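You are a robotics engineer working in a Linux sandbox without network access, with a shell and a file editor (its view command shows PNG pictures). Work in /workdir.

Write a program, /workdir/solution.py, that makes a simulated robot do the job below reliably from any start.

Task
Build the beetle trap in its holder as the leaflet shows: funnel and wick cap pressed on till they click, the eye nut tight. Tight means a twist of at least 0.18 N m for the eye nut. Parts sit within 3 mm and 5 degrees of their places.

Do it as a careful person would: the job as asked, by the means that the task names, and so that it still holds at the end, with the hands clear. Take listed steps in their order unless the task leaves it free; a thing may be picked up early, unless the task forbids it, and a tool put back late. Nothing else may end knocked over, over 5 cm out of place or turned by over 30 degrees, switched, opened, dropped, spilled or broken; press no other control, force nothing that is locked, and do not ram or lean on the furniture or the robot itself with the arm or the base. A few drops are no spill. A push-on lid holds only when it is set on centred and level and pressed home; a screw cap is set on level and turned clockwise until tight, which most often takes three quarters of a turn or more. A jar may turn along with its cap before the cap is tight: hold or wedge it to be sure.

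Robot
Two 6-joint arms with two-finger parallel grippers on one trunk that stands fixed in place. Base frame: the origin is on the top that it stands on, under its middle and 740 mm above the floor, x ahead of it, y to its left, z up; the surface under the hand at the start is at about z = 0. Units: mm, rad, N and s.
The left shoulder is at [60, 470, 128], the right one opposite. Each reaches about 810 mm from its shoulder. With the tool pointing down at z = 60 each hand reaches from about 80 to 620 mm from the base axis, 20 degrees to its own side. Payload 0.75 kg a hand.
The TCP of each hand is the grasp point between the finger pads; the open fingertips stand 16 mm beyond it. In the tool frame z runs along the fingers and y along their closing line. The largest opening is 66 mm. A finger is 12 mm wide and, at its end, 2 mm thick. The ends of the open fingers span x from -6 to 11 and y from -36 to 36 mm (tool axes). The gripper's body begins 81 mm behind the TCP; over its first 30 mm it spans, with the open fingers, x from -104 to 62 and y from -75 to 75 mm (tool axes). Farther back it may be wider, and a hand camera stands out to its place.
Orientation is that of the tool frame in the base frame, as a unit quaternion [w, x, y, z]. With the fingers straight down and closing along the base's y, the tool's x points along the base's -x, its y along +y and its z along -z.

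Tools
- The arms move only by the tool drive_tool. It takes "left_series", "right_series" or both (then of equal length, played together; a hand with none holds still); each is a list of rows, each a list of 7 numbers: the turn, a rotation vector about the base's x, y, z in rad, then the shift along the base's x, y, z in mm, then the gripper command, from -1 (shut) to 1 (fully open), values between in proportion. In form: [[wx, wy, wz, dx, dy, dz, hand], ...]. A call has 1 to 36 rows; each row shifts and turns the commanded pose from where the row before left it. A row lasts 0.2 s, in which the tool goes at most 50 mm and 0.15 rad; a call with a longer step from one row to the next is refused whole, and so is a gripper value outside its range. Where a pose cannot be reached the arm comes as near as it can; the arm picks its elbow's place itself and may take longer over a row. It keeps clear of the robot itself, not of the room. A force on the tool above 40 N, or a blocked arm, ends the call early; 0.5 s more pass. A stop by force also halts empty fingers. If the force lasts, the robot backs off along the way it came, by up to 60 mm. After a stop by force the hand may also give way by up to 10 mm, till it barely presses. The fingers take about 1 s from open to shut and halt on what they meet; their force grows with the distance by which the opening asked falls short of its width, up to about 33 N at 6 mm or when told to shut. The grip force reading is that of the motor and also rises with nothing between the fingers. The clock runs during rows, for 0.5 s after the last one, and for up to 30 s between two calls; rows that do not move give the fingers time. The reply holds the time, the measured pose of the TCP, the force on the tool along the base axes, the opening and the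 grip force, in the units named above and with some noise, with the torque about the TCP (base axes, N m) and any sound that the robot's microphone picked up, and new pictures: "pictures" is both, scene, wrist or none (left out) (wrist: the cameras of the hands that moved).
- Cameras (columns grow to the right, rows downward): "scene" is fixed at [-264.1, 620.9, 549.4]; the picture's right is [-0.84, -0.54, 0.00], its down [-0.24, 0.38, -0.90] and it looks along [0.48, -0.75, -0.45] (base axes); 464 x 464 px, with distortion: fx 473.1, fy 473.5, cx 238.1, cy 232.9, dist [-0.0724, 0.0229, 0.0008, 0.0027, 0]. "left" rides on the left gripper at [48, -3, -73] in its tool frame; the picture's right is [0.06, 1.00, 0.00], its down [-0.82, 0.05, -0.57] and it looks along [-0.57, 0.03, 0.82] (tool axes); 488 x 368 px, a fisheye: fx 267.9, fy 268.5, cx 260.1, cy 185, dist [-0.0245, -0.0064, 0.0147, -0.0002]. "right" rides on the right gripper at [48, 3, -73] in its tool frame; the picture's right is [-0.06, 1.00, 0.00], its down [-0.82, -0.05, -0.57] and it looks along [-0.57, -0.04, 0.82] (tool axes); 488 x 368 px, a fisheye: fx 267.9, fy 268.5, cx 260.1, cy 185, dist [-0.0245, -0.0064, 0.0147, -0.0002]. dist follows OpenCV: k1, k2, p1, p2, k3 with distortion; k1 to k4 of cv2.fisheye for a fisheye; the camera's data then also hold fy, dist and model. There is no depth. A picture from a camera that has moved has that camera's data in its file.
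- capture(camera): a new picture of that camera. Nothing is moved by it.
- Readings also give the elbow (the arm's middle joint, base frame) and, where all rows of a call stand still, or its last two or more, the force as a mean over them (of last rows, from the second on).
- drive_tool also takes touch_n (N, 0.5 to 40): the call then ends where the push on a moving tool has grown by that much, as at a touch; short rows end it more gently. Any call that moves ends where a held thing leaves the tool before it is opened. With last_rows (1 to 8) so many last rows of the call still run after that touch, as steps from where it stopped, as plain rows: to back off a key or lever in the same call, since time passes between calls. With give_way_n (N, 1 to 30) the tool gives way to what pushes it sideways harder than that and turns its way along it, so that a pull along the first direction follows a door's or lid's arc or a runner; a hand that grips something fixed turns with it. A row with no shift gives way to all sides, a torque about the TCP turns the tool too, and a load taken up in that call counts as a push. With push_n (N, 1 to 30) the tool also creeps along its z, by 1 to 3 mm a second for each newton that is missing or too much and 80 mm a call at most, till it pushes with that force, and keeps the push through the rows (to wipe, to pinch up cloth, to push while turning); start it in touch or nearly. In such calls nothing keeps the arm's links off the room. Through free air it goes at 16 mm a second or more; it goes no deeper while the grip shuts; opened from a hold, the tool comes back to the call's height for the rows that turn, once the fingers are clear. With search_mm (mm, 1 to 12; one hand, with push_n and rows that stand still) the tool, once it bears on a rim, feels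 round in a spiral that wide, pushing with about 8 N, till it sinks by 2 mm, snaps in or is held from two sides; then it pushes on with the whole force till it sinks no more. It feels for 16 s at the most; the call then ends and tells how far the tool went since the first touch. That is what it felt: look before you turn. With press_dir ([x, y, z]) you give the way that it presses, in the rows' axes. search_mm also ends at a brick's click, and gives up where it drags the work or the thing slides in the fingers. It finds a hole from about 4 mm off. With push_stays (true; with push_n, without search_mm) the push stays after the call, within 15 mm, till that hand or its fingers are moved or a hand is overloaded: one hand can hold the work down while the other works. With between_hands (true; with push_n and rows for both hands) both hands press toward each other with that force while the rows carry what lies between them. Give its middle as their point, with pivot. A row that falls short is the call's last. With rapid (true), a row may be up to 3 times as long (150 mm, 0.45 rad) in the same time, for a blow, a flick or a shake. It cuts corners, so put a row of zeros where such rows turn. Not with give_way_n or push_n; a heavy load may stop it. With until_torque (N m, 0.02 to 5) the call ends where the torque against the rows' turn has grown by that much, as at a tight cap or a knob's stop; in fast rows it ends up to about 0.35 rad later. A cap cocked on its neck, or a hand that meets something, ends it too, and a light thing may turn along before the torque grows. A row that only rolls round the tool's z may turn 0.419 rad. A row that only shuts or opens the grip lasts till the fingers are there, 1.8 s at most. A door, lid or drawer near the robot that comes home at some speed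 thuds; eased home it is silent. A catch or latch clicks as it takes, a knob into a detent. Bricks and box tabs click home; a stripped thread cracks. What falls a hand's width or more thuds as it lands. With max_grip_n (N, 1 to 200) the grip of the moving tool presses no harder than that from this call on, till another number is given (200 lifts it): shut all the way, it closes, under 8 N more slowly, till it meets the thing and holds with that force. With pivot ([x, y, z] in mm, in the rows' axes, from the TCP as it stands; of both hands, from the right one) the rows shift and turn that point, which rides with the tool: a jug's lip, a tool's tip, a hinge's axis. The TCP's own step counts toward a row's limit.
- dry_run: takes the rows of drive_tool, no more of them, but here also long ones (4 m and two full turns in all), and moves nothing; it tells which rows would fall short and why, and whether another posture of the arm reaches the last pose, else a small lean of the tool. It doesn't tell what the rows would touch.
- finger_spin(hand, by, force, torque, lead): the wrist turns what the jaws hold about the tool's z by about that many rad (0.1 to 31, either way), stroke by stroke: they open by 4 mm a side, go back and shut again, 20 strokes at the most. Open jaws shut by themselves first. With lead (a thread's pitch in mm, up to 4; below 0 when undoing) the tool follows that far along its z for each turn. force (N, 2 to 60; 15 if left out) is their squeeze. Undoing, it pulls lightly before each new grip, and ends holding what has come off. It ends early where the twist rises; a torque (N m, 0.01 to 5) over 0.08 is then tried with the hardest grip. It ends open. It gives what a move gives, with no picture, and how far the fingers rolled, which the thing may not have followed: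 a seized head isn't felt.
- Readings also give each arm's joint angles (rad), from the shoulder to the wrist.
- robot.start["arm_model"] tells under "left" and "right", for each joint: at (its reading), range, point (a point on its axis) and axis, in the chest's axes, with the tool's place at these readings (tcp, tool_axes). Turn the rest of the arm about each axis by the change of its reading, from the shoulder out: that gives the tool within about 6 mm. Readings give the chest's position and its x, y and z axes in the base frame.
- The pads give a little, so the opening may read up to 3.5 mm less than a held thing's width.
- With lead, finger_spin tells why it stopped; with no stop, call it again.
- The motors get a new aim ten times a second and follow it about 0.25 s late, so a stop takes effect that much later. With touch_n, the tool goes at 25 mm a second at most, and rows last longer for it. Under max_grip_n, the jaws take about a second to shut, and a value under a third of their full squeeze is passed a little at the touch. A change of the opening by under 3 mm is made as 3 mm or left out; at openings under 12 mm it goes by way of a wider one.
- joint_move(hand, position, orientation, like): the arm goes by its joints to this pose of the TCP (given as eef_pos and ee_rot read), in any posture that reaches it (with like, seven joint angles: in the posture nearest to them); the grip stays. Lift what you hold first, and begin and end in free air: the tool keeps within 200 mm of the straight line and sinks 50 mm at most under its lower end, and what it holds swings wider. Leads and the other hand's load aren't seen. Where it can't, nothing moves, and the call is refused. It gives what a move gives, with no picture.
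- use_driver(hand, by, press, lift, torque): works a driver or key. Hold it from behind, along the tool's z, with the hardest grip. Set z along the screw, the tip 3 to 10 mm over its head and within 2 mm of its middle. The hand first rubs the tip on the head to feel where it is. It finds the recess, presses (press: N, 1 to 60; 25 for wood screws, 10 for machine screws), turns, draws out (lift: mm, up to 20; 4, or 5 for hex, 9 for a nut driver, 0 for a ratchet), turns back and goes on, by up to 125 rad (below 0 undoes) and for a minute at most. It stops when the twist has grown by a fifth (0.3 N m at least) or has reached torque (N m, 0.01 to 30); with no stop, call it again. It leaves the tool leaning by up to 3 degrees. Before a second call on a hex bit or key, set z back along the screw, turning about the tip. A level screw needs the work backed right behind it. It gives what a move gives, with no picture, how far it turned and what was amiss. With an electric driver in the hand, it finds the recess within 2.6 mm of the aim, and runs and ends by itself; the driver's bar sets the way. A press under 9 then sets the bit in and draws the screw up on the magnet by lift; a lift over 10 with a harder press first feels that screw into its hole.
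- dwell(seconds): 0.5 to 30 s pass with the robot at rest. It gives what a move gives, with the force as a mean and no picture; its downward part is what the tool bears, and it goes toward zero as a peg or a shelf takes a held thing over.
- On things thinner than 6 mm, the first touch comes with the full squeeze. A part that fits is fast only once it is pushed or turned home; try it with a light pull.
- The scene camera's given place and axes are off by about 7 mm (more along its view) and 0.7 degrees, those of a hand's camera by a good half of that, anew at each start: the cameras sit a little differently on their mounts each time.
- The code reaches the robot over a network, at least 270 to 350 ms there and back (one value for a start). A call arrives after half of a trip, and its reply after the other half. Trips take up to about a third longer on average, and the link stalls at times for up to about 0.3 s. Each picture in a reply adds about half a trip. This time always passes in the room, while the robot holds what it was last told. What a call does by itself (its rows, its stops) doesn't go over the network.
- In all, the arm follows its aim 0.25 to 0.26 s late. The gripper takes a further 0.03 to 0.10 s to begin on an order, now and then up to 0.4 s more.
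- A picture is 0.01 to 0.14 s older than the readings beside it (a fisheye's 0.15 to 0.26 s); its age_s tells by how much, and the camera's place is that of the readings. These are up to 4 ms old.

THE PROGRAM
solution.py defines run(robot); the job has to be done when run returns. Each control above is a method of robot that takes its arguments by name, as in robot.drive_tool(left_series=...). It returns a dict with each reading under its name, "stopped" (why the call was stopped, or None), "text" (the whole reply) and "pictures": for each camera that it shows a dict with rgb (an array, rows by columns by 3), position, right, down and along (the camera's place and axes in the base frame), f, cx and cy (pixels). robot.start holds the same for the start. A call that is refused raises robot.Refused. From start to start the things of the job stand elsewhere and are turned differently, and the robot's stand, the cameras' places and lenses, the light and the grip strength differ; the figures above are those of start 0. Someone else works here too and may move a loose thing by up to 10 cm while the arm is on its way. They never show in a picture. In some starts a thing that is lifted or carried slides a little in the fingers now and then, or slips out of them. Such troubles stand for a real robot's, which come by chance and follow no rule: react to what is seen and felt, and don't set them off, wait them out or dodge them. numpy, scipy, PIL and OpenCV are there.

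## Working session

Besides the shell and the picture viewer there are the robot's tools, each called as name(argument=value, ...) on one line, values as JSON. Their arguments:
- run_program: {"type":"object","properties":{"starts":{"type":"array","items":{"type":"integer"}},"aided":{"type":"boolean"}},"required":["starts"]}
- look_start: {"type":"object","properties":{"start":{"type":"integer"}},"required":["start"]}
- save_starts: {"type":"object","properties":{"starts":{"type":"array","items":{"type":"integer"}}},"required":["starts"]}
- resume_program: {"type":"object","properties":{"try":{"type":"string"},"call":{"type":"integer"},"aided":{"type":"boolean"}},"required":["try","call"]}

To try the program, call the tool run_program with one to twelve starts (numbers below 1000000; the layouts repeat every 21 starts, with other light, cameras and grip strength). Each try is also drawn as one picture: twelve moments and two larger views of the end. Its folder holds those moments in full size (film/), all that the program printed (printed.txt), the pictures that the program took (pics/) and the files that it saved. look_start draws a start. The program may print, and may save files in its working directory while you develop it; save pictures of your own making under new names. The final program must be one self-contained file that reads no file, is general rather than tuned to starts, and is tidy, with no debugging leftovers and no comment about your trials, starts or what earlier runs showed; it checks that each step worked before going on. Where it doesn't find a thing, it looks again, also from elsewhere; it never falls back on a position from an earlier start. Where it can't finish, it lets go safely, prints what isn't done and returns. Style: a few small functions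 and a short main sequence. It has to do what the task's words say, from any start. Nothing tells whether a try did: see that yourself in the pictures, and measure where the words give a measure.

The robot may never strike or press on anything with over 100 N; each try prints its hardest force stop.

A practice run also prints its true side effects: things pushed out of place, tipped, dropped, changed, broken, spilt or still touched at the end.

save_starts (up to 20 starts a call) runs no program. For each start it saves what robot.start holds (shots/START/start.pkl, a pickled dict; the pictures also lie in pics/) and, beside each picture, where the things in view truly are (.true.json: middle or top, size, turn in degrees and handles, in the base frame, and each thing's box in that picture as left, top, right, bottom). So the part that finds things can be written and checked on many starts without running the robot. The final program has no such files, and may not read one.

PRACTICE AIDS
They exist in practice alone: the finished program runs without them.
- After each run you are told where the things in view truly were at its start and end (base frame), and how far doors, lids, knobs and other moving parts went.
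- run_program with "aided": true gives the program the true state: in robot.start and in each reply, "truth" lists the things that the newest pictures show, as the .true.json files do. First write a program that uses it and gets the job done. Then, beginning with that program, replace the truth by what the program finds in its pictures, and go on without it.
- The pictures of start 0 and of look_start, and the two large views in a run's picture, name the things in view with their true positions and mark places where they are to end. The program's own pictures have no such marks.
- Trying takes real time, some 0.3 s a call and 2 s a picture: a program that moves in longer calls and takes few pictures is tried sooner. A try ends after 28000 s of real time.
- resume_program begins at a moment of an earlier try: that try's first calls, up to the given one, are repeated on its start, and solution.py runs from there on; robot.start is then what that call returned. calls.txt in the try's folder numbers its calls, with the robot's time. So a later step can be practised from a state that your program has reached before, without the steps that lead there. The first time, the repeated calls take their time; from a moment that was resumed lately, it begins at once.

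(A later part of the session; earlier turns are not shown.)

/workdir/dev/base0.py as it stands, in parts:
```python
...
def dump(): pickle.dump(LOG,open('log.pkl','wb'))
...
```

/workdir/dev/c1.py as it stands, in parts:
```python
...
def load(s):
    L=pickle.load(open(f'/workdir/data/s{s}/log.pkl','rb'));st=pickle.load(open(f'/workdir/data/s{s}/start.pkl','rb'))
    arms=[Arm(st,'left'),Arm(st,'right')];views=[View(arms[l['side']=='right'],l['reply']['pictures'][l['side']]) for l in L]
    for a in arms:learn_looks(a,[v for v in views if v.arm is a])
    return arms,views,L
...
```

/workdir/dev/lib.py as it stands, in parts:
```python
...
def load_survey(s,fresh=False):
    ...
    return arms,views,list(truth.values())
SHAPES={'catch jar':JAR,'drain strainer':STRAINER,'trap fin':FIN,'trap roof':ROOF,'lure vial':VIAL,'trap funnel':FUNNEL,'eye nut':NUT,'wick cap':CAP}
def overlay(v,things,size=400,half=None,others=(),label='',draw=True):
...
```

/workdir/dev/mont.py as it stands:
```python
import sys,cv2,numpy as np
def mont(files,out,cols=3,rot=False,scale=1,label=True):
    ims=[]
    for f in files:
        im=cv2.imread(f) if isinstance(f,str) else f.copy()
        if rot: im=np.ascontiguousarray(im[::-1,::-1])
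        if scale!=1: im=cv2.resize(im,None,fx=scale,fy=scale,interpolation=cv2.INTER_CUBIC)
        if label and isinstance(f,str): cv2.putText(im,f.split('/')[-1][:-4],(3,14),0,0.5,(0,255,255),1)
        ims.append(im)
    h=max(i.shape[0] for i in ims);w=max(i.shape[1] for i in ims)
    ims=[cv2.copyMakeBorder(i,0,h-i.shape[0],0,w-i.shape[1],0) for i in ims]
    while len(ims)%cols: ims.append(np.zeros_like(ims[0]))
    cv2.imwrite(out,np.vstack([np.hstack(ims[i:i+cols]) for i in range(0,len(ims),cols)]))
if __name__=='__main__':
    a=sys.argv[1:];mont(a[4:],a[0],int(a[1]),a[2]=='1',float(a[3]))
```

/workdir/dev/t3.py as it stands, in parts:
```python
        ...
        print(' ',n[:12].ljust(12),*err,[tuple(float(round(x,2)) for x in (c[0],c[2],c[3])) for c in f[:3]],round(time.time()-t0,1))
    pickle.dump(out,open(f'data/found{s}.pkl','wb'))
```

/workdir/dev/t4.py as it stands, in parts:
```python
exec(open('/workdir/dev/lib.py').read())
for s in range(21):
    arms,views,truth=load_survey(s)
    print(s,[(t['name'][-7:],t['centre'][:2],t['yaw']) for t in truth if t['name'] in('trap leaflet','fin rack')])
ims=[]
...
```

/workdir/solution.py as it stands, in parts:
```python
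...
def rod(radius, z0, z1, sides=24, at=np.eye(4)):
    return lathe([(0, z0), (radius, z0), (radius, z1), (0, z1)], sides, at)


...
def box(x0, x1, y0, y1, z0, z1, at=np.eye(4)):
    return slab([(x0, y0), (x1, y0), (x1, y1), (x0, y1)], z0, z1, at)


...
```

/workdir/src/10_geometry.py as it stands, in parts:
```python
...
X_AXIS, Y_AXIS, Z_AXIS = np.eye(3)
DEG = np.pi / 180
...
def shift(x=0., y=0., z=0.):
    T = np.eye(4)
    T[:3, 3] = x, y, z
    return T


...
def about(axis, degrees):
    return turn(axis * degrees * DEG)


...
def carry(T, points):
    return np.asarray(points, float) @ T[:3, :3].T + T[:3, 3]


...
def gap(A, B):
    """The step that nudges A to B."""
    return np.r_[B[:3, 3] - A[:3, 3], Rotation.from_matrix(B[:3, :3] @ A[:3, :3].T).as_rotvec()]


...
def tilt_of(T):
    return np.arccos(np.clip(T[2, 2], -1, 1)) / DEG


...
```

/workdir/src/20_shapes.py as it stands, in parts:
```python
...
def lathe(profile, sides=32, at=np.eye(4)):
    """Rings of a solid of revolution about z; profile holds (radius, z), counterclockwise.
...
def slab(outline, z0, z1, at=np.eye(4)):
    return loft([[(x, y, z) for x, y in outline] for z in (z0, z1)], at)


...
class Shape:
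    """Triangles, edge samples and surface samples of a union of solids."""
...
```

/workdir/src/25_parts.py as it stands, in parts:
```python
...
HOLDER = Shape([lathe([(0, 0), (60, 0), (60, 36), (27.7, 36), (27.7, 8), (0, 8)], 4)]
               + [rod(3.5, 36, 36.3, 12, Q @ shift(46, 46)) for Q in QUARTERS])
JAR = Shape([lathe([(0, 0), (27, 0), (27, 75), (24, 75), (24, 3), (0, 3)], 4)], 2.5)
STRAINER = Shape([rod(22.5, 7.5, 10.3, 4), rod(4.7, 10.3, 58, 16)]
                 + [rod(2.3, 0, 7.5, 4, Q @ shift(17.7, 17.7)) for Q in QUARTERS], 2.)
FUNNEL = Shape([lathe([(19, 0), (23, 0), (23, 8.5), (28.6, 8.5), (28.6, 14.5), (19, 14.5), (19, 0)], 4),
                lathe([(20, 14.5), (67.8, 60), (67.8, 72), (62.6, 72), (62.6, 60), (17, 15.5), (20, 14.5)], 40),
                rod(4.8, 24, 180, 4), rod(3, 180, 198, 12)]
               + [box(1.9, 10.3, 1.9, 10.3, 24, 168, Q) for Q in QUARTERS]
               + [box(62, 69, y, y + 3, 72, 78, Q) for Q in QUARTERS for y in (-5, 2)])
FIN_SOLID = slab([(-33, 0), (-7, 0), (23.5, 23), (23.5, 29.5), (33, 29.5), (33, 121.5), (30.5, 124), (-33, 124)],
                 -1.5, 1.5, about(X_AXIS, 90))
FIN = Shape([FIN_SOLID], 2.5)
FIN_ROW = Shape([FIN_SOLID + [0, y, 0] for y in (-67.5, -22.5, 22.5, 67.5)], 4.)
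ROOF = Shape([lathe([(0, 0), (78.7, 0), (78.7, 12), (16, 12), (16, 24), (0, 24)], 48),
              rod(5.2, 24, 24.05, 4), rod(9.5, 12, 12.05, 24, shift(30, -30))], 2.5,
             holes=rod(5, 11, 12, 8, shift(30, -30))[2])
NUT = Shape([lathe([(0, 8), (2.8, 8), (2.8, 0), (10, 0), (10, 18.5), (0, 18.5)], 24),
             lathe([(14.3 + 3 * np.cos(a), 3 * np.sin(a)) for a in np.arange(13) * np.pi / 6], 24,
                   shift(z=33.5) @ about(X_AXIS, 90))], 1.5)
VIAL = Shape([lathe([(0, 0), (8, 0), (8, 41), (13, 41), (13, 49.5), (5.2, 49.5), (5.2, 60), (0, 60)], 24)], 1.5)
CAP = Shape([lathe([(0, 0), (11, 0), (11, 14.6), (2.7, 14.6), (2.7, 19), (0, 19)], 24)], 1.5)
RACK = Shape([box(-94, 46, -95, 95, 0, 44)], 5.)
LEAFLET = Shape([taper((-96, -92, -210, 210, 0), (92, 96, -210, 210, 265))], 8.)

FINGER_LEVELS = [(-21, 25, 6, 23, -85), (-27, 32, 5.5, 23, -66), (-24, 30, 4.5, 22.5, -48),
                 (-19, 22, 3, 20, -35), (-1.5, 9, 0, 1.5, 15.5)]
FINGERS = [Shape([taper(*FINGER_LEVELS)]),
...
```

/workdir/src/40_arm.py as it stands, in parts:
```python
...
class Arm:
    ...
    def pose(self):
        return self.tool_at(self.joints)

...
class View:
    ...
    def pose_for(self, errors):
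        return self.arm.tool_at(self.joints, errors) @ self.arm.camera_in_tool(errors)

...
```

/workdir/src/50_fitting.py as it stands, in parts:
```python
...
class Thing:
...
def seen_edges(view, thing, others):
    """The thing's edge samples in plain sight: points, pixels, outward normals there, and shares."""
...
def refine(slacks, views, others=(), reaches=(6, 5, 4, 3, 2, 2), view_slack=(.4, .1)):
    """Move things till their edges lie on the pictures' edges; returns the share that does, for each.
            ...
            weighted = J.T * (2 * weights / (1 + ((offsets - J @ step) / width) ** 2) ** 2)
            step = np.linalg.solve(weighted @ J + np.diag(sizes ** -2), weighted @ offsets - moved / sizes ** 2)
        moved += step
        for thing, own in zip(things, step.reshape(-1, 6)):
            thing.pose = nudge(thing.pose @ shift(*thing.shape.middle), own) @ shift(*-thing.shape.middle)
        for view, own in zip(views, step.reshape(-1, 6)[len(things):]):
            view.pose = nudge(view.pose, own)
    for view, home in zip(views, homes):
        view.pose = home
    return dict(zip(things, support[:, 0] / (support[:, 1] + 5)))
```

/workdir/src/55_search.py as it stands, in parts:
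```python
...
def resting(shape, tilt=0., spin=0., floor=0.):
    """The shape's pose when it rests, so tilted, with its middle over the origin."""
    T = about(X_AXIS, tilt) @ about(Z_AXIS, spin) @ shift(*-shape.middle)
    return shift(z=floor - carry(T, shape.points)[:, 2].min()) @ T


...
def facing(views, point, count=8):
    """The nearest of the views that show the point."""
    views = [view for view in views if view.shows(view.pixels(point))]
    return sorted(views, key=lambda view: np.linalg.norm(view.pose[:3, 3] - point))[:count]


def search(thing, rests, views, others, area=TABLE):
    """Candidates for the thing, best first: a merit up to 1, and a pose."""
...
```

View /workdir/m.png

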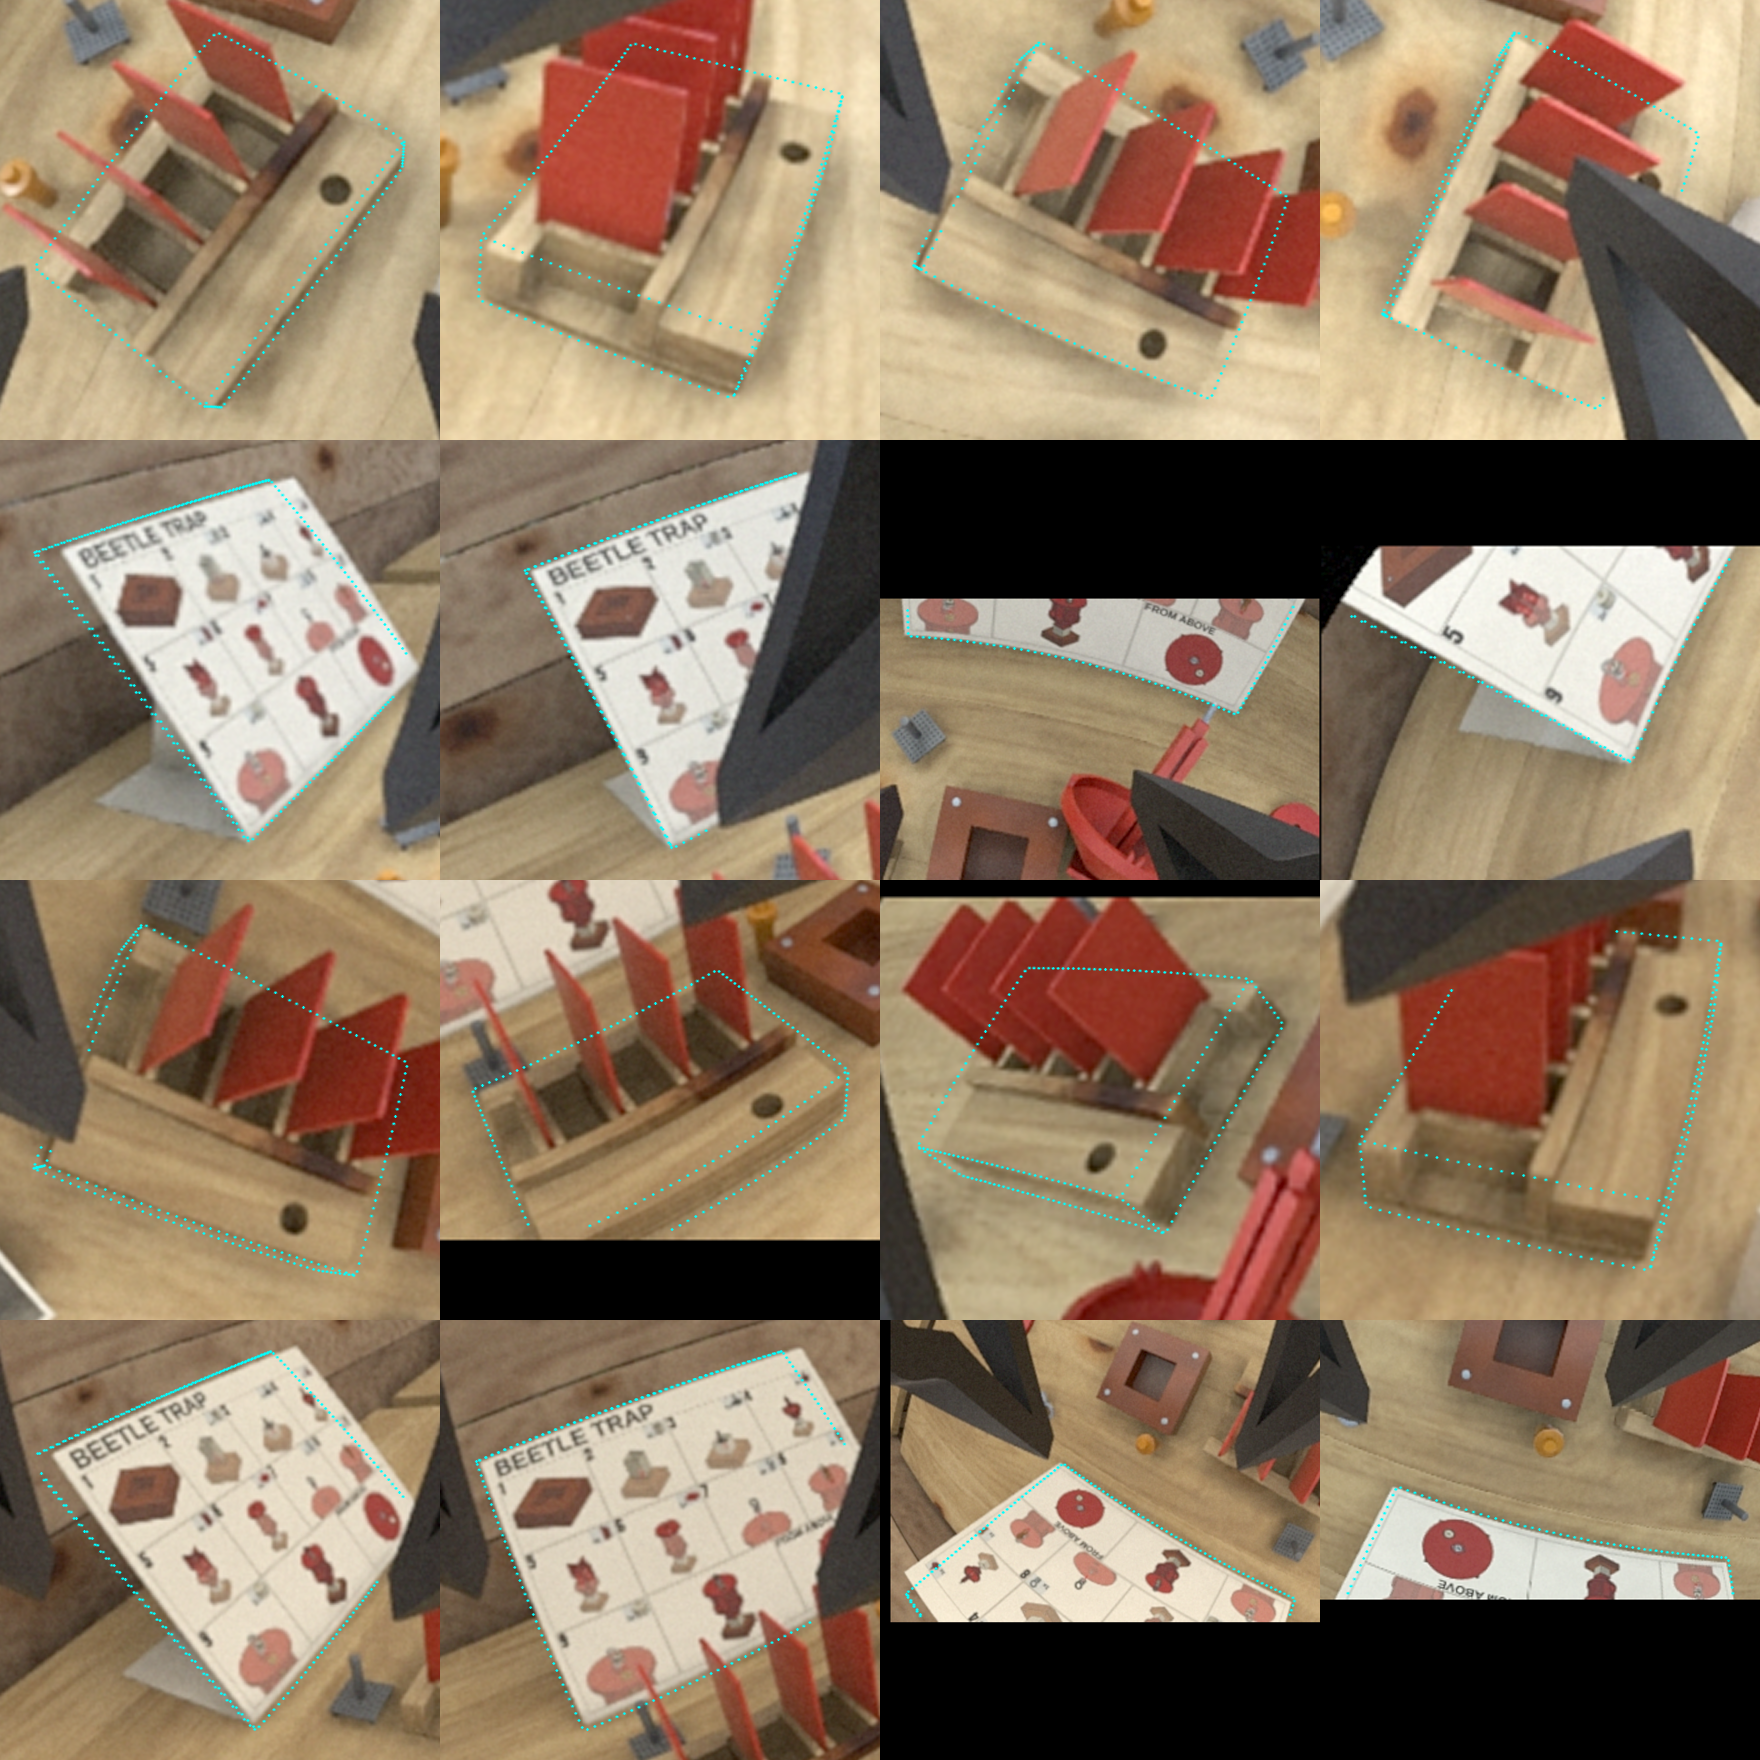

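```bash
cd /workdir; cat > dev/t5.py <<'E'
exec(open('/workdir/dev/lib.py').read())
for s in (0,2):
    arms,views,truth=load_survey(s);T={t['name']:t for t in truth}
    F=pickle.load(open(f'data/found{s}.pkl','rb'))
    t=T['trap leaflet'];leaf=Thing('l',LEAFLET,'pale',shift(*t['centre'][:2])@about(Z_AXIS,t['yaw']+90));leaf.pose[0,3]+=-5 if s==0 else 8
    things=[leaf,Thing('r',ROOF,'red',F['trap roof']),Thing('f',FUNNEL,'red',F['trap funnel']),Thing('h',HOLDER,'brown',F['holder']),Thing('j',JAR,'pale',F['catch jar']),Thing('s',STRAINER,'pale',F['drain strainer']),Thing('c',CAP,'pale',F['wick cap'])]
    src=open('/workdir/src/50_fitting.py').read().replace("        view.pose = home\n","        print(views.index(view),view.joints/DEG,gap(home,view.pose)*[1,1,1,57,57,57],gap(view.pose_for(view.arm.errors),home)*[1,1,1,57,57,57])\n")
    exec(src)
    print(refine({t:(5,.5,.2,3) for t in things},views,(),(10,8,8,6,5,4,3,2,2),(1.5,1.)).values())
E
export OMP_NUM_THREADS=1 OPENBLAS_NUM_THREADS=1; python dev/t5.py | sed 's/  */ /g'
```

```text
0 [-24.83 -24.77 108.94 -34.82 95.65 -35.92] [ 1.17 1.82 1.95 0.08 0.2 -0.16] [-0.07 -0.15 0.1 -0.05 0.01 0.01]
1 [ -25.57 -15.68 104.09 -32.46 66.48 -122.62] [ 1.13 2.03 -0.22 -0.15 0.17 -0.01] [ 0.17 -0.1 0.08 -0.04 -0.03 -0.04]
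2 [ -45.45 10.39 73.28 -32.87 81.97 -151.72] [ 2.43 0.44 -0.27 -0.12 0.31 -0.24] [-0.05 0.14 0.27 0.03 0.01 -0.03]
3 [ -35.13 10. 69.22 -39.2 120.25 -101.29] [ 0.86 -0.38 1.43 0.11 0.01 -0.28] [-0.02 -0.01 -0.19 0.04 -0. 0.01]
4 [-54.95 19.7 49.26 -25.23 115.74 -61.09] [ 1.44 0.44 1.09 -0. 0.25 -0.24] [ 0.15 0.12 -0.1 0.03 -0.01 0.01]
5 [-105.71 -19.86 108.94 40.14 105.78 -73.93] [-5.49 2.36 -0.58 0.04 -0.46 0.04] [-0.04 0.02 0.04 0. -0.01 -0.02]
6 [-106.28 -38.11 117.18 35.63 78.75 144.38] [-0.56 1.33 -0.1 -0.04 0. -0.12] [-0.03 -0.03 -0.18 -0.03 0.06 -0.04]
7 [-69.7 11. 67.09 33.7 88.22 82.33] [ 2.13 0.71 -0.33 -0.11 0.22 -0.28] [-0.03 -0.12 0.11 0.03 -0. -0.02]
8 [-64.95 27.91 34.01 20.44 114.9 111.49] [ 1.97 -0.49 -0.35 0.03 0.23 -0.26] [-0.03 0.03 0. 0.02 0.03 -0.01]
9 [-55.14 23.72 51.17 35.75 118.18 141.23] [ 2.41 -0.72 -0.27 0.15 0.19 -0.27] [ 0.05 0.05 -0.06 0.01 -0.04 0.02]
10 [ 31.36 -42.95 117.28 -30.77 88.02 85.85] [-5.5 7.49 3.4 0.08 -0.45 0.59] [-0.11 0.04 -0.09 0.01 0.04 0.02]
11 [ 84.27 -39.29 113.57 -39.19 96.44 -110.98] [-0.61 -1.03 1.26 -0.08 0.21 -0.21] [-0.03 -0.01 -0.16 -0.01 0. -0.01]
12 [ 84.29 -19.73 104.47 -29.52 105.77 -90.93] [-0.7 -0.98 0.88 -0.05 0.16 -0.23] [-0.08 -0.03 -0.07 -0.02 -0.05 -0. ]
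13 [ 70.19 11.03 73.54 -29.38 77.33 -125.57] [ 1.06 -0.21 -0.06 -0.09 0.25 -0.25] [-0.01 -0.02 0.12 0. 0.01 0. ]
14 [ 54.92 16.62 52.64 -29.83 121.66 -116.12] [ 0.74 -0.25 -0.47 -0.21 0.22 -0.25] [ 0.14 0.02 0.14 -0.01 0.01 -0.01]
15 [ 24.4 -18.43 108.6 -38.63 85.94 -76.42] [ 0.71 -0.67 -0.08 -0.29 0.46 -0.44] [ 0.17 -0.08 -0.14 -0.01 -0.03 0. ]
16 [ -10.19 1.06 73.63 -19.74 111.74 -120.51] [ 0.48 -1.74 0.9 -0.23 0.43 -0.23] [-0. 0.06 -0.02 0.02 -0.01 -0. ]
17 [-29.74 -29.27 113.92 39.41 95.29 65.67] [ 1.7 -2.76 0.52 0.09 0.62 -0.3 ] [ 0.1 0.1 0.09 -0.02 -0.01 0. ]
18 [-29.53 10.72 63.65 19.07 106.47 145.57] [-0.62 -2.63 0.58 -0.21 0.27 -0.25] [-0.02 0.09 -0.06 -0. -0.02 0.01]
19 [-38.49 -43.46 122.93 12.79 61.89 147.39] [ 1.46 -0.85 1. -0.1 0.83 -0.71] [-0.07 -0.06 0. -0.01 -0.01 -0.01]
20 [ 30.22 25.2 44.46 33.79 110.49 131. ] [ 0.36 -0.76 -0.1 -0.13 0.11 -0.26] [-0.04 0.01 -0.27 0.01 -0. -0.02]
21 [ 55.21 25.7 44.04 34.15 100.73 86.3 ] [ 0.52 -0.2 0.48 -0.03 0.2 -0.24] [-0.03 -0.07 0.16 -0.01 0. 0.01]
22 [ 80.37 -29. 114.26 -35.5 100.49 94.73] [-1.85 -1.03 -0.5 -0.11 0. -0.19] [-0.16 -0.01 0.12 -0.05 0.02 -0.02]
23 [ 66.15 -39.37 114.48 34.06 85. 51.92] [-2.45 -0.51 1.32 -0.05 0.1 -0.21] [-0. -0.07 0.12 0.02 -0.02 -0.04]
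24 [ 60.28 -15.66 100.36 30.24 104.49 35.71] [-2.15 -1.06 0.56 -0.01 0.03 -0.19] [ 0.04 0.08 -0.04 -0.01 -0.01 -0. ]
dict_values([np.float64(0.7628042193624487), np.float64(0.8401082128511709), np.float64(0.6959583922950037), np.float64(0.6484558246067829), np.float64(0.7627500363656686), np.float64(0.7118508365433416), np.float64(0.8120978505468331)])
0 [-25.75 -23.83 108.62 -34.01 95.3 -36.5 ] [ 1.24 3.88 -0.51 -0.17 -0.15 -0.28] [ 0.01 -0.16 0.03 -0.03 0.01 0.05]
1 [ -25.71 -14.61 103.64 -32.96 67.04 -122.09] [ 2.58 5.24 -2.26 -0.47 0.05 -0.18] [-0.02 -0.02 -0.18 -0.03 -0.03 -0.02]
2 [ -45.18 10.57 73.53 -33.79 82. -151.33] [ 0.61 -0.43 0.74 0.09 -0.13 -0.11] [ 0.1 -0.08 0.06 -0.02 0.01 -0.02]
3 [ -35.62 11.14 68.71 -38.98 120.85 -101.25] [ 0.57 -0.14 2.21 0.18 -0.06 -0.11] [-0. 0.04 -0.03 0.01 -0.01 -0. ]
4 [-55.11 20.47 49.05 -24.24 116.05 -60.7 ] [ 1.33 1.93 1.02 -0.12 0.08 -0.2 ] [-0.01 0.09 -0.12 0.03 -0. 0.02]
5 [-105.69 -18.68 109.3 40.42 105.69 -74.89] [-4.89 -0.16 -0.1 0.1 -0.41 0.32] [-0.1 0.09 0.12 0. -0.01 0.03]
6 [-104.31 -38.41 118.07 33.56 76.87 146.14] [-1.58 0.79 0.4 -0.02 -0.04 0.16] [ 0.09 -0. -0.07 -0.04 -0.04 -0.02]
7 [-69.77 10. 69.38 33.52 85.69 81.53] [ 0.85 1.3 1.23 -0.08 -0.03 -0.15] [-0.03 0.09 -0.04 0.03 0.02 -0.04]
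8 [-64.71 26.17 37.84 19.08 111.79 110.44] [ 1.49 -1.07 0.89 0.23 0.04 -0.14] [ 0.01 -0.04 0.08 -0. 0.01 -0.03]
9 [-54.77 23.41 51.95 34.57 116.96 141.18] [ 1.15 -2.61 3.13 0.42 -0.16 -0.44] [-0.01 -0.05 0.01 -0.01 -0.01 0.06]
10 [ 30.95 -43.79 119. -30.82 86.33 86.15] [-6.82 6.15 1.38 0.12 -1.18 0.07] [-0.03 0.03 0.11 -0.01 -0.02 -0.01]
11 [ 84.35 -39.7 114.44 -39.02 95.64 -110.55] [ 0.8 -0.24 0.64 -0.15 0.17 -0.14] [-0.1 0.03 -0.16 0. -0.02 -0. ]
12 [ 84.84 -19.96 104.91 -29.51 105.55 -90.94] [ 1.4 -0.52 0.9 -0.1 0.27 -0.17] [-0.02 0.07 -0.05 0.01 -0.01 -0.01]
13 [ 70.1 10.72 73.63 -28.91 77.18 -125.81] [ 1.38 -0.67 0.71 0.04 0.11 -0.16] [ 0.1 0.01 -0.1 -0.01 -0.03 0.03]
14 [ 55.13 15.75 54.12 -29.64 121.07 -115.47] [ 1.69 -2.44 0.49 0.1 0.13 -0.24] [ 0.04 0.05 0.1 -0.04 -0.02 -0.01]
15 [ 24.47 -18.81 108.7 -38.67 85.95 -76.75] [-1.33 -1.3 -0.49 -0.16 -0.13 -0.28] [ 0.07 -0.05 -0.2 -0.01 -0.02 0.04]
16 [ -10.33 0.39 74.85 -19.55 110.73 -120.28] [-1.11 -1.62 0.24 -0.17 -0.03 -0.18] [-0.04 -0.02 -0.15 0.01 -0.02 0.02]
17 [-29.48 -29.28 114.39 39.09 95.22 65.66] [-1.59 -1.22 -0.07 -0.1 -0.13 -0.15] [-0.03 0.1 0.11 0. -0. -0.01]
18 [-29.72 10.55 64.21 19.65 106.1 145.39] [-1.12 -1.74 0.56 -0.21 -0.03 -0.25] [-0.01 0.03 0.03 -0.02 0. 0.02]
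19 [-38.64 -43.96 124.16 13.06 61.2 146.91] [-0.64 -0.58 0.12 -0.24 0.04 -0.21] [ 0.12 0.06 -0.05 0.02 -0.04 -0.01]
20 [ 29.97 25.78 44.08 34.14 110.61 130.78] [ 0.3 -1.8 1.36 0.04 -0.14 -0.2 ] [-0.06 -0.14 -0.31 -0.07 -0.03 0.01]
21 [ 54.95 25.34 44.65 34.14 100.2 85.56] [ 1.59 0.01 0.39 -0.03 0.14 -0.24] [ 0.09 -0.03 0.36 -0.06 -0.05 -0. ]
22 [ 80.22 -28.96 114.7 -35.18 99.99 94.91] [ 0.15 -1. 0.37 -0.11 0.17 -0.05] [-0.05 0.01 0.05 -0.02 0. -0.02]
23 [ 65.03 -39.66 114.72 34.23 85.27 50.94] [ 0.71 -0.5 2.16 0.01 0.35 -0.2 ] [-0.15 -0.12 0.35 0.04 0.03 -0.03]
24 [ 59.84 -15.8 100.69 30.26 104.54 35.32] [ 0.85 -0.81 1.1 0. 0.29 -0.21] [ 0.06 0.01 0.03 -0.02 -0.01 0.01]
dict_values([np.float64(0.6659153760612389), np.float64(0.8301618665503048), np.float64(0.6942740277479151), np.float64(0.5785883524853259), np.float64(0.6744479118428945), np.float64(0.5601132448736469), np.float64(0.7257058562911048)])
```

```bash
cd /workdir; python - <<'E'
p='/workdir/src/25_parts.py';s=open(p).read()
s=s.replace("FIN_ROW = Shape([FIN_SOLID + [0, y, 0] for y in (-67.5, -22.5, 22.5, 67.5)], 4.)\n","SLOTS = (-67.5, -22.5, 22.5, 67.5)\nFIN_TOPS = Shape([box(-33, 33, y - 1.5, y + 1.5, 44, 132) for y in SLOTS], 4.)\n")
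s=s.replace('''FIN_SOLID = slab([(-33, 0), (-7, 0), (23.5, 23), (23.5, 29.5), (33, 29.5), (33, 121.5), (30.5, 124), (-33, 124)],
                 -1.5, 1.5, about(X_AXIS, 90))
FIN = Shape([FIN_SOLID], 2.5)''','''FIN = Shape([slab([(-33, 0), (-7, 0), (23.5, 23), (23.5, 29.5), (33, 29.5), (33, 121.5), (30.5, 124), (-33, 124)],
                  -1.5, 1.5, about(X_AXIS, 90))], 2.5)''')
s=s.replace("RACK = Shape([box(-94, 46, -95, 95, 0, 44)], 5.)","""RACK = Shape([box(-94, -46, -95, 95, 0, 32), box(-46, -35, -95, 95, 0, 44), box(-35, 35, -95, 95, 0, 8),
              box(35, 46, -95, 95, 0, 44), rod(8.5, 32, 32.05, 16, shift(-72, -55))]
             + [box(-35, 35, y + side - 2, y + side + 2, 8, 44) for y in SLOTS for side in (-4, 4)], 4.)""")
s=s.replace('''
FINGER_LEVELS =''','''STAND = Shape([rod(48, 0, 60), rod(38, 60, 130), rod(28, 0, 600, 12, shift(z=100) @ about(Y_AXIS, -25))]
              + [lathe([(0, 0), (105, 0), (105, 20), (65, 20), (65, 190), (0, 190)], 16, shift(60, y)) for y in (-470, 470)],
              8.)

FINGER_LEVELS =''')
open(p,'w').write(s)
E
cat > dev/t4.py <<'E'
exec(open('/workdir/dev/lib.py').read())
ims=[]
for s in (2,):
    arms,views,truth=load_survey(s);T={t['name']:t for t in truth}
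    F=pickle.load(open(f'data/found{s}.pkl','rb'));P=F['fins']@about(Z_AXIS,180);P[2,3]=0
    th=Thing('r',RACK,'pale',P);ft=Thing('f',FIN_TOPS,'red',P)
    V=sorted(views,key=lambda v:-len(seen_edges(v,th,[])[0])/np.linalg.norm(v.pose[:3,3]-th.middle))[:6]
    ims+=[overlay(v,[th,ft],560) for v in V]
    st=Thing('s',STAND,'pale',np.eye(4))
    for i in (2,4,9,17,20,23):
        v=views[i];im=v.rgb[...,::-1].copy()
        for p in seen_edges(v,st,[])[1]:cv2.circle(im,tuple(p.astype(int).tolist()),1,(0,255,255),-1)
        ims.append(cv2.resize(im,None,fx=560/488,fy=560/488))
mont(ims,'m.png',3)
E
python dev/t4.py
```

```text
(no output)
```

View /workdir/m.png

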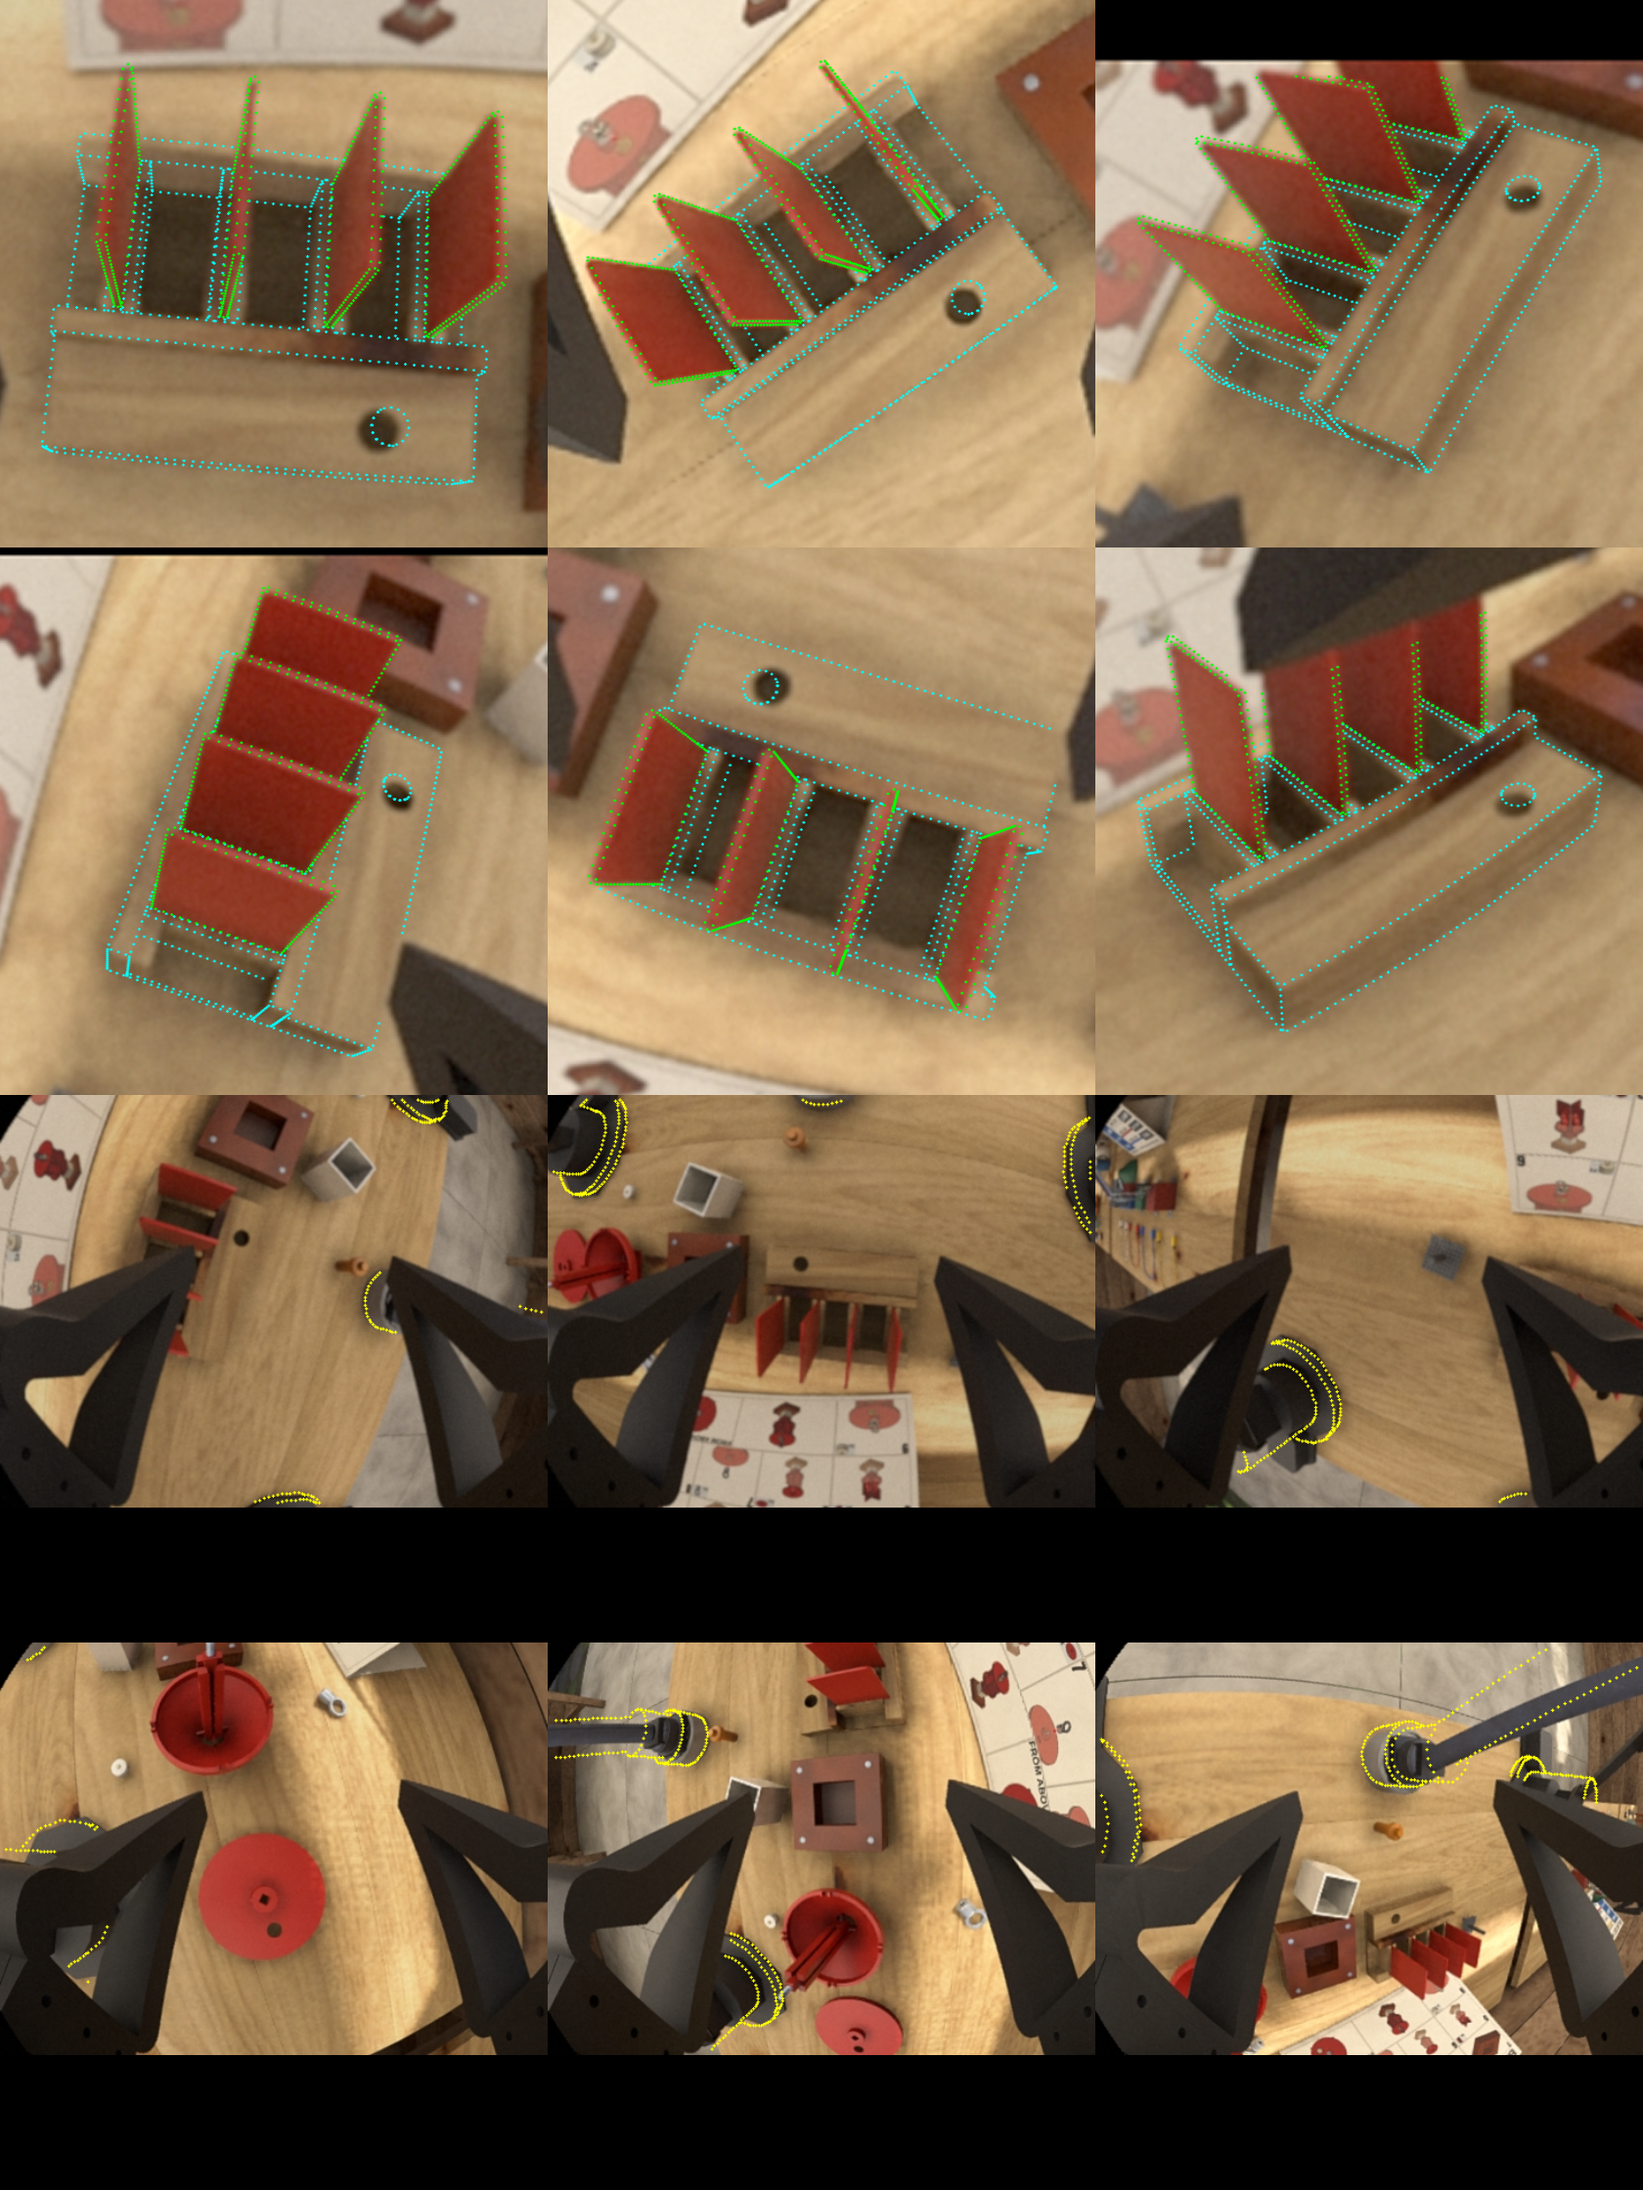

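```bash
cd /workdir; python - <<'E'
p='/workdir/src/25_parts.py';s=open(p).read()
i=s.index('STAND =');j=s.index('\nFINGER_LEVELS =')
s=s[:i]+'''MAST_FOOT = Shape([rod(48, 0, 50), rod(34, 50, 120)], 6.)
MAST = Shape([rod(24, 0, 600, 12, shift(z=100) @ about(Y_AXIS, -13))], 8.)
ARM_FOOT = Shape([rod(110, 0, 20, 16), rod(68, 20, 170, 16)], 8.)
'''+s[j:]
s=s.replace("box(-94, -46, -95, 95, 0, 32)","box(-94, -46, -95, 95, 0, 30)").replace("box(35, 46, -95, 95, 0, 44), rod(8.5, 32, 32.05, 16, shift(-72, -55))","box(27, 46, -95, 95, 0, 37), rod(9, 30, 30.05, 16, shift(-72, -51))").replace("box(-35, 35, -95","box(-35, 27, -95")
open(p,'w').write(s)
E
cat > dev/t3.py <<'E'
exec(open('/workdir/dev/lib.py').read())
K=[('trap roof',ROOF,'red',[resting(ROOF)]),('fins',FIN_TOPS,'red',[resting(FIN_TOPS,floor=44)]),('trap funnel',FUNNEL,'red',[resting(FUNNEL),resting(FUNNEL,54)]),
('holder',HOLDER,'brown',[resting(HOLDER)]),('trap leaflet',LEAFLET,'pale',[resting(LEAFLET)]),('catch jar',JAR,'pale',[resting(JAR)]),('drain strainer',STRAINER,'pale',[resting(STRAINER)]),('wick cap',CAP,'pale',[resting(CAP)]),('eye nut',NUT,'pale',[resting(NUT,104)]),
('lure vial',VIAL,'amber',[resting(VIAL),resting(VIAL,floor=8)])]
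for s in eval(sys.argv[1]):
    arms,views,truth=load_survey(s);out={};msg=[];off=None
    known=[Thing('',MAST_FOOT,pose=shift()),Thing('',MAST,pose=shift())]+[Thing('',ARM_FOOT,pose=shift(60,y)) for y in(-470,470)]
    for n,sh,col,rests in K:
        t0=time.time();th=Thing(n,sh,col);f=search(th,rests,views,known,TABLE if n!='trap leaflet' else np.array([[350.,-450],[750,350]]))
        tr=[t for t in truth if t['name']==(n if n!='fins' else 'trap fin')]
        if not f:msg.append(n+' none');continue
        th.pose=f[0][1];known.append(th)
        if n=='fins':
            R=[Thing('rack',RACK,'brown',th.pose@about(Z_AXIS,a)) for a in(0,180)]
            sup=[refine({r:(.5,.1,.1,.3)},facing(views,th.middle),[th],(3,2))[r] for r in R]
            th.pose=th.pose@about(Z_AXIS,180*np.argmax(sup));msg.append('flip %.2f %.2f'%(max(sup),min(sup)));known.append(Thing('rack',RACK,pose=th.pose))
        out[n]=th.pose
        yaw=np.arctan2(th.pose[1,0],th.pose[0,0])/DEG;bad=''
        if tr:
            e=th.middle-np.mean([t['centre'] for t in tr],0)
            if off is None:off=e
            m={'trap roof':360,'fins':360,'eye nut':360,'wick cap':1,'lure vial':1}.get(n,90);dy=(yaw-tr[0]['yaw']+m/2)%m-m/2
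            if np.linalg.norm((e-off)[:2])>7 or (abs(dy)>4 and n!='trap funnel') or abs(tilt_of(th.pose)-tr[0]['tilt'])>2.5:bad=' BAD %s %.0f %.0f'%(e-off,dy,tilt_of(th.pose)-tr[0]['tilt'])
        nxt=[c[0] for c in f if np.linalg.norm(carry(c[1],sh.middle)-th.middle)>15]+[0]
        msg.append('%s %d/%d%s'%(n.split()[-1][:4],100*f[0][0],100*nxt[0],bad))
    print(s,*msg,sep=' | ',flush=True)
    pickle.dump(out,open(f'data/found{s}.pkl','wb'))
E
export OMP_NUM_THREADS=1 OPENBLAS_NUM_THREADS=1; python dev/t3.py "range(0,11)" > /tmp/a & python dev/t3.py "range(11,21)" > /tmp/b; wait; cat /tmp/a /tmp/b
```

```text
0 | roof 67/25 | flip 0.21 0.15 | fins 54/0 | funn 60/27 | hold 60/0 | leaf 30/21 BAD [101.19  71.23  -0.57] -38 2 | jar 62/24 | stra 55/30 | cap 77/56 | nut 34/34 BAD [268.81 402.49   1.33] -16 0 | vial 68/0
1 | roof 65/27 | flip 0.23 0.17 | fins 49/23 | funn 57/33 | hold 55/0 | leaf 24/19 BAD [146.22   9.02  -0.11] -40 3 | jar 64/6 | stra 54/12 | cap 72/42 | nut 29/16 BAD [447.58 -91.42   0.18] 137 -0 | vial 55/0
2 | roof 66/29 | flip 0.20 0.17 | fins 52/40 | funn 44/28 | hold 54/0 | leaf 28/27 BAD [113.23   2.48  -0.03] 32 2 | jar 57/30 | stra 52/32 | cap 73/53 | nut 63/43 BAD [1.32 0.38 0.25] 5 2 | vial 49/0
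3 | roof 58/31 BAD [0. 0. 0.] -128 0 | flip 0.22 0.15 | fins 58/0 | funn 56/31 | hold 58/0 | leaf 35/28 BAD [138.92   3.47   0.  ] 6 0 | jar 65/22 | stra 56/31 | cap 76/55 | nut 65/41 BAD [ 2.12 -2.23  0.44] -4 3 | vial 65/0
4 | roof 68/33 | flip 0.21 0.16 | fins 55/0 | funn 38/30 BAD [-5.78 -6.19 -0.17] -9 -1 | hold 56/0 | leaf 26/24 BAD [ 134.97 -137.76   -1.34] 7 5 | jar 64/29 | stra 59/30 | cap 77/56 | nut 62/40 BAD [-1.74 -0.06  0.  ] 0 3 | vial 68/0
5 | roof 66/27 | flip 0.21 0.15 | fins 59/0 | funn 54/30 | hold 55/21 | leaf 28/21 BAD [ 92.35 -91.31  -0.08] -1 3 | jar 59/25 | stra 59/29 | cap 75/50 | nut 59/41 BAD [-0.43  0.77  1.02] -6 1 | vial 44/0
6 | roof 66/25 | flip 0.22 0.17 | fins 49/21 | funn 57/29 | hold 56/0 | leaf 29/22 BAD [81.81 70.21  0.16] -22 3 | jar 63/32 | stra 61/33 | cap 73/51 | nut 57/40 BAD [-0.95 -1.07  0.65] 6 0 | vial 71/0
7 | roof 66/27 | flip 0.15 0.10 | fins 42/41 BAD [14.82 44.29 17.92] -1 0 | funn 59/29 | hold 59/0 | leaf 32/27 BAD [124.07 -17.43   0.81] -3 1 | jar 67/28 | stra 57/36 | cap 73/40 | nut 63/0 | vial 62/0
8 | roof 68/27 | flip 0.21 0.16 | fins 58/45 BAD [ 7.85 -0.69 17.32] -1 0 | funn 59/29 | hold 56/0 | leaf 27/23 BAD [-23.03 121.47   0.02] 31 0 | jar 66/29 | stra 56/32 BAD [ 8.27 -2.97 -0.31] -1 1 | cap 73/54 | nut 61/43 | vial 57/0
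9 | roof 65/25 | flip 0.23 0.16 | fins 55/0 | funn 56/26 | hold 56/0 | leaf 22/21 BAD [ 18.76 115.09   0.58] 30 1 | jar 59/0 | stra 60/30 | cap 76/47 | nut 41/37 BAD [ 1.3  27.52  1.5 ] 176 -0 | vial 51/0
10 | roof 67/21 | flip 0.16 0.13 | fins 45/24 BAD [ -6.71 -44.    17.88] 0 0 | funn 51/30 | hold 57/0 | leaf 29/28 BAD [ 157.97 -146.24   -0.09] 9 1 | jar 71/0 | stra 56/31 | cap 52/51 BAD [ -44.28 -152.7     0.53] 0 0 | nut 43/36 BAD [406.03 486.38   0.8 ] 139 -0 | vial 10/9 BAD [ 64.17 153.38  -7.82] -0 1
11 | roof 67/27 | flip 0.21 0.13 | fins 54/0 | funn 51/28 | hold 57/0 | leaf 28/26 BAD [ 115.44 -119.22    0.56] -16 3 | jar 66/27 | stra 56/24 | cap 73/51 | nut 41/36 BAD [300.92 468.6    1.37] 128 -1 | vial 58/0
12 | roof 66/27 | flip 0.23 0.16 | fins 60/0 | funn 54/27 | hold 54/0 | leaf 22/21 BAD [-39.43  70.02   0.05] -31 1 | jar 64/29 | stra 55/24 | cap 72/51 | nut 61/29 BAD [-4.09 -2.62  0.61] -5 1 | vial 55/0
13 | roof 59/32 BAD [0. 0. 0.] -139 0 | flip 0.22 0.16 | fins 45/26 | funn 55/33 | hold 53/0 | leaf 23/23 BAD [ 43.92 139.3   -0.08] -41 1 | jar 62/14 | stra 54/21 | cap 77/57 | nut 39/18 BAD [344.16 416.4    0.37] 150 0 | vial 66/0
14 | roof 66/29 | flip 0.22 0.17 | fins 51/44 BAD [ 8.93 -3.39 16.57] -1 0 | funn 59/30 | hold 56/0 | leaf 30/22 BAD [ 37.45 -95.29  -0.19] 9 4 | jar 70/0 | stra 55/29 BAD [ 9.77  0.1  -0.74] -1 0 | cap 75/57 | nut 63/37 | vial 65/0 BAD [ 6.96 -4.83 -0.57] -0 0
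15 | roof 59/27 | flip 0.23 0.18 | fins 43/22 | funn 57/29 | hold 54/0 | leaf 32/31 BAD [132.91 -67.67  -0.41] -37 5 | jar 59/15 | stra 54/24 | cap 66/52 | nut 36/21 BAD [317.42 390.29   1.2 ] -105 0 | vial 56/0
16 | roof 60/31 BAD [0. 0. 0.] 80 0 | flip 0.18 0.14 | fins 37/37 BAD [-31.59 -38.68  17.4 ] 0 0 | funn 58/31 | hold 55/0 | leaf 30/22 BAD [-52.84  54.5    0.1 ] -28 2 | jar 54/11 | stra 60/12 | cap 66/52 | nut 61/39 BAD [-1.02 -1.2   1.13] 9 -0 | vial 47/0 BAD [-7.04 -3.1   0.66] 0 0
17 | roof 66/23 | flip 0.14 0.11 | fins 43/20 BAD [16.98 37.48 17.54] 0 0 | funn 55/27 | hold 54/0 | leaf 30/17 BAD [ 19.99 -26.76   1.23] -21 3 | jar 56/26 | stra 55/32 | cap 71/52 | nut 58/24 BAD [-1.14 -1.24  0.84] 6 -0 | vial 71/0
18 | roof 67/25 | flip 0.23 0.16 | fins 50/22 | funn 57/28 | hold 55/0 | leaf 29/24 BAD [ 95.09 -30.71   0.72] 11 0 | jar 58/32 | stra 56/27 | cap 74/54 | nut 62/41 | vial 69/0
19 | roof 63/22 | flip 0.21 0.16 | fins 49/20 | funn 55/28 | hold 55/0 | leaf 21/19 BAD [  9.49 137.86   0.31] -12 1 | jar 58/23 | stra 55/24 | cap 44/30 BAD [-45.83 121.96   0.72] 0 0 | nut 42/38 BAD [  54.15 -104.16    0.73] -122 0 | vial 43/0
20 | roof 66/31 | flip 0.20 0.13 | fins 53/0 | funn 58/30 | hold 57/0 | leaf 25/23 BAD [ 42.61 138.76  -0.5 ] 44 1 | jar 56/33 | stra 56/30 | cap 79/52 | nut 62/43 | vial 40/0
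```

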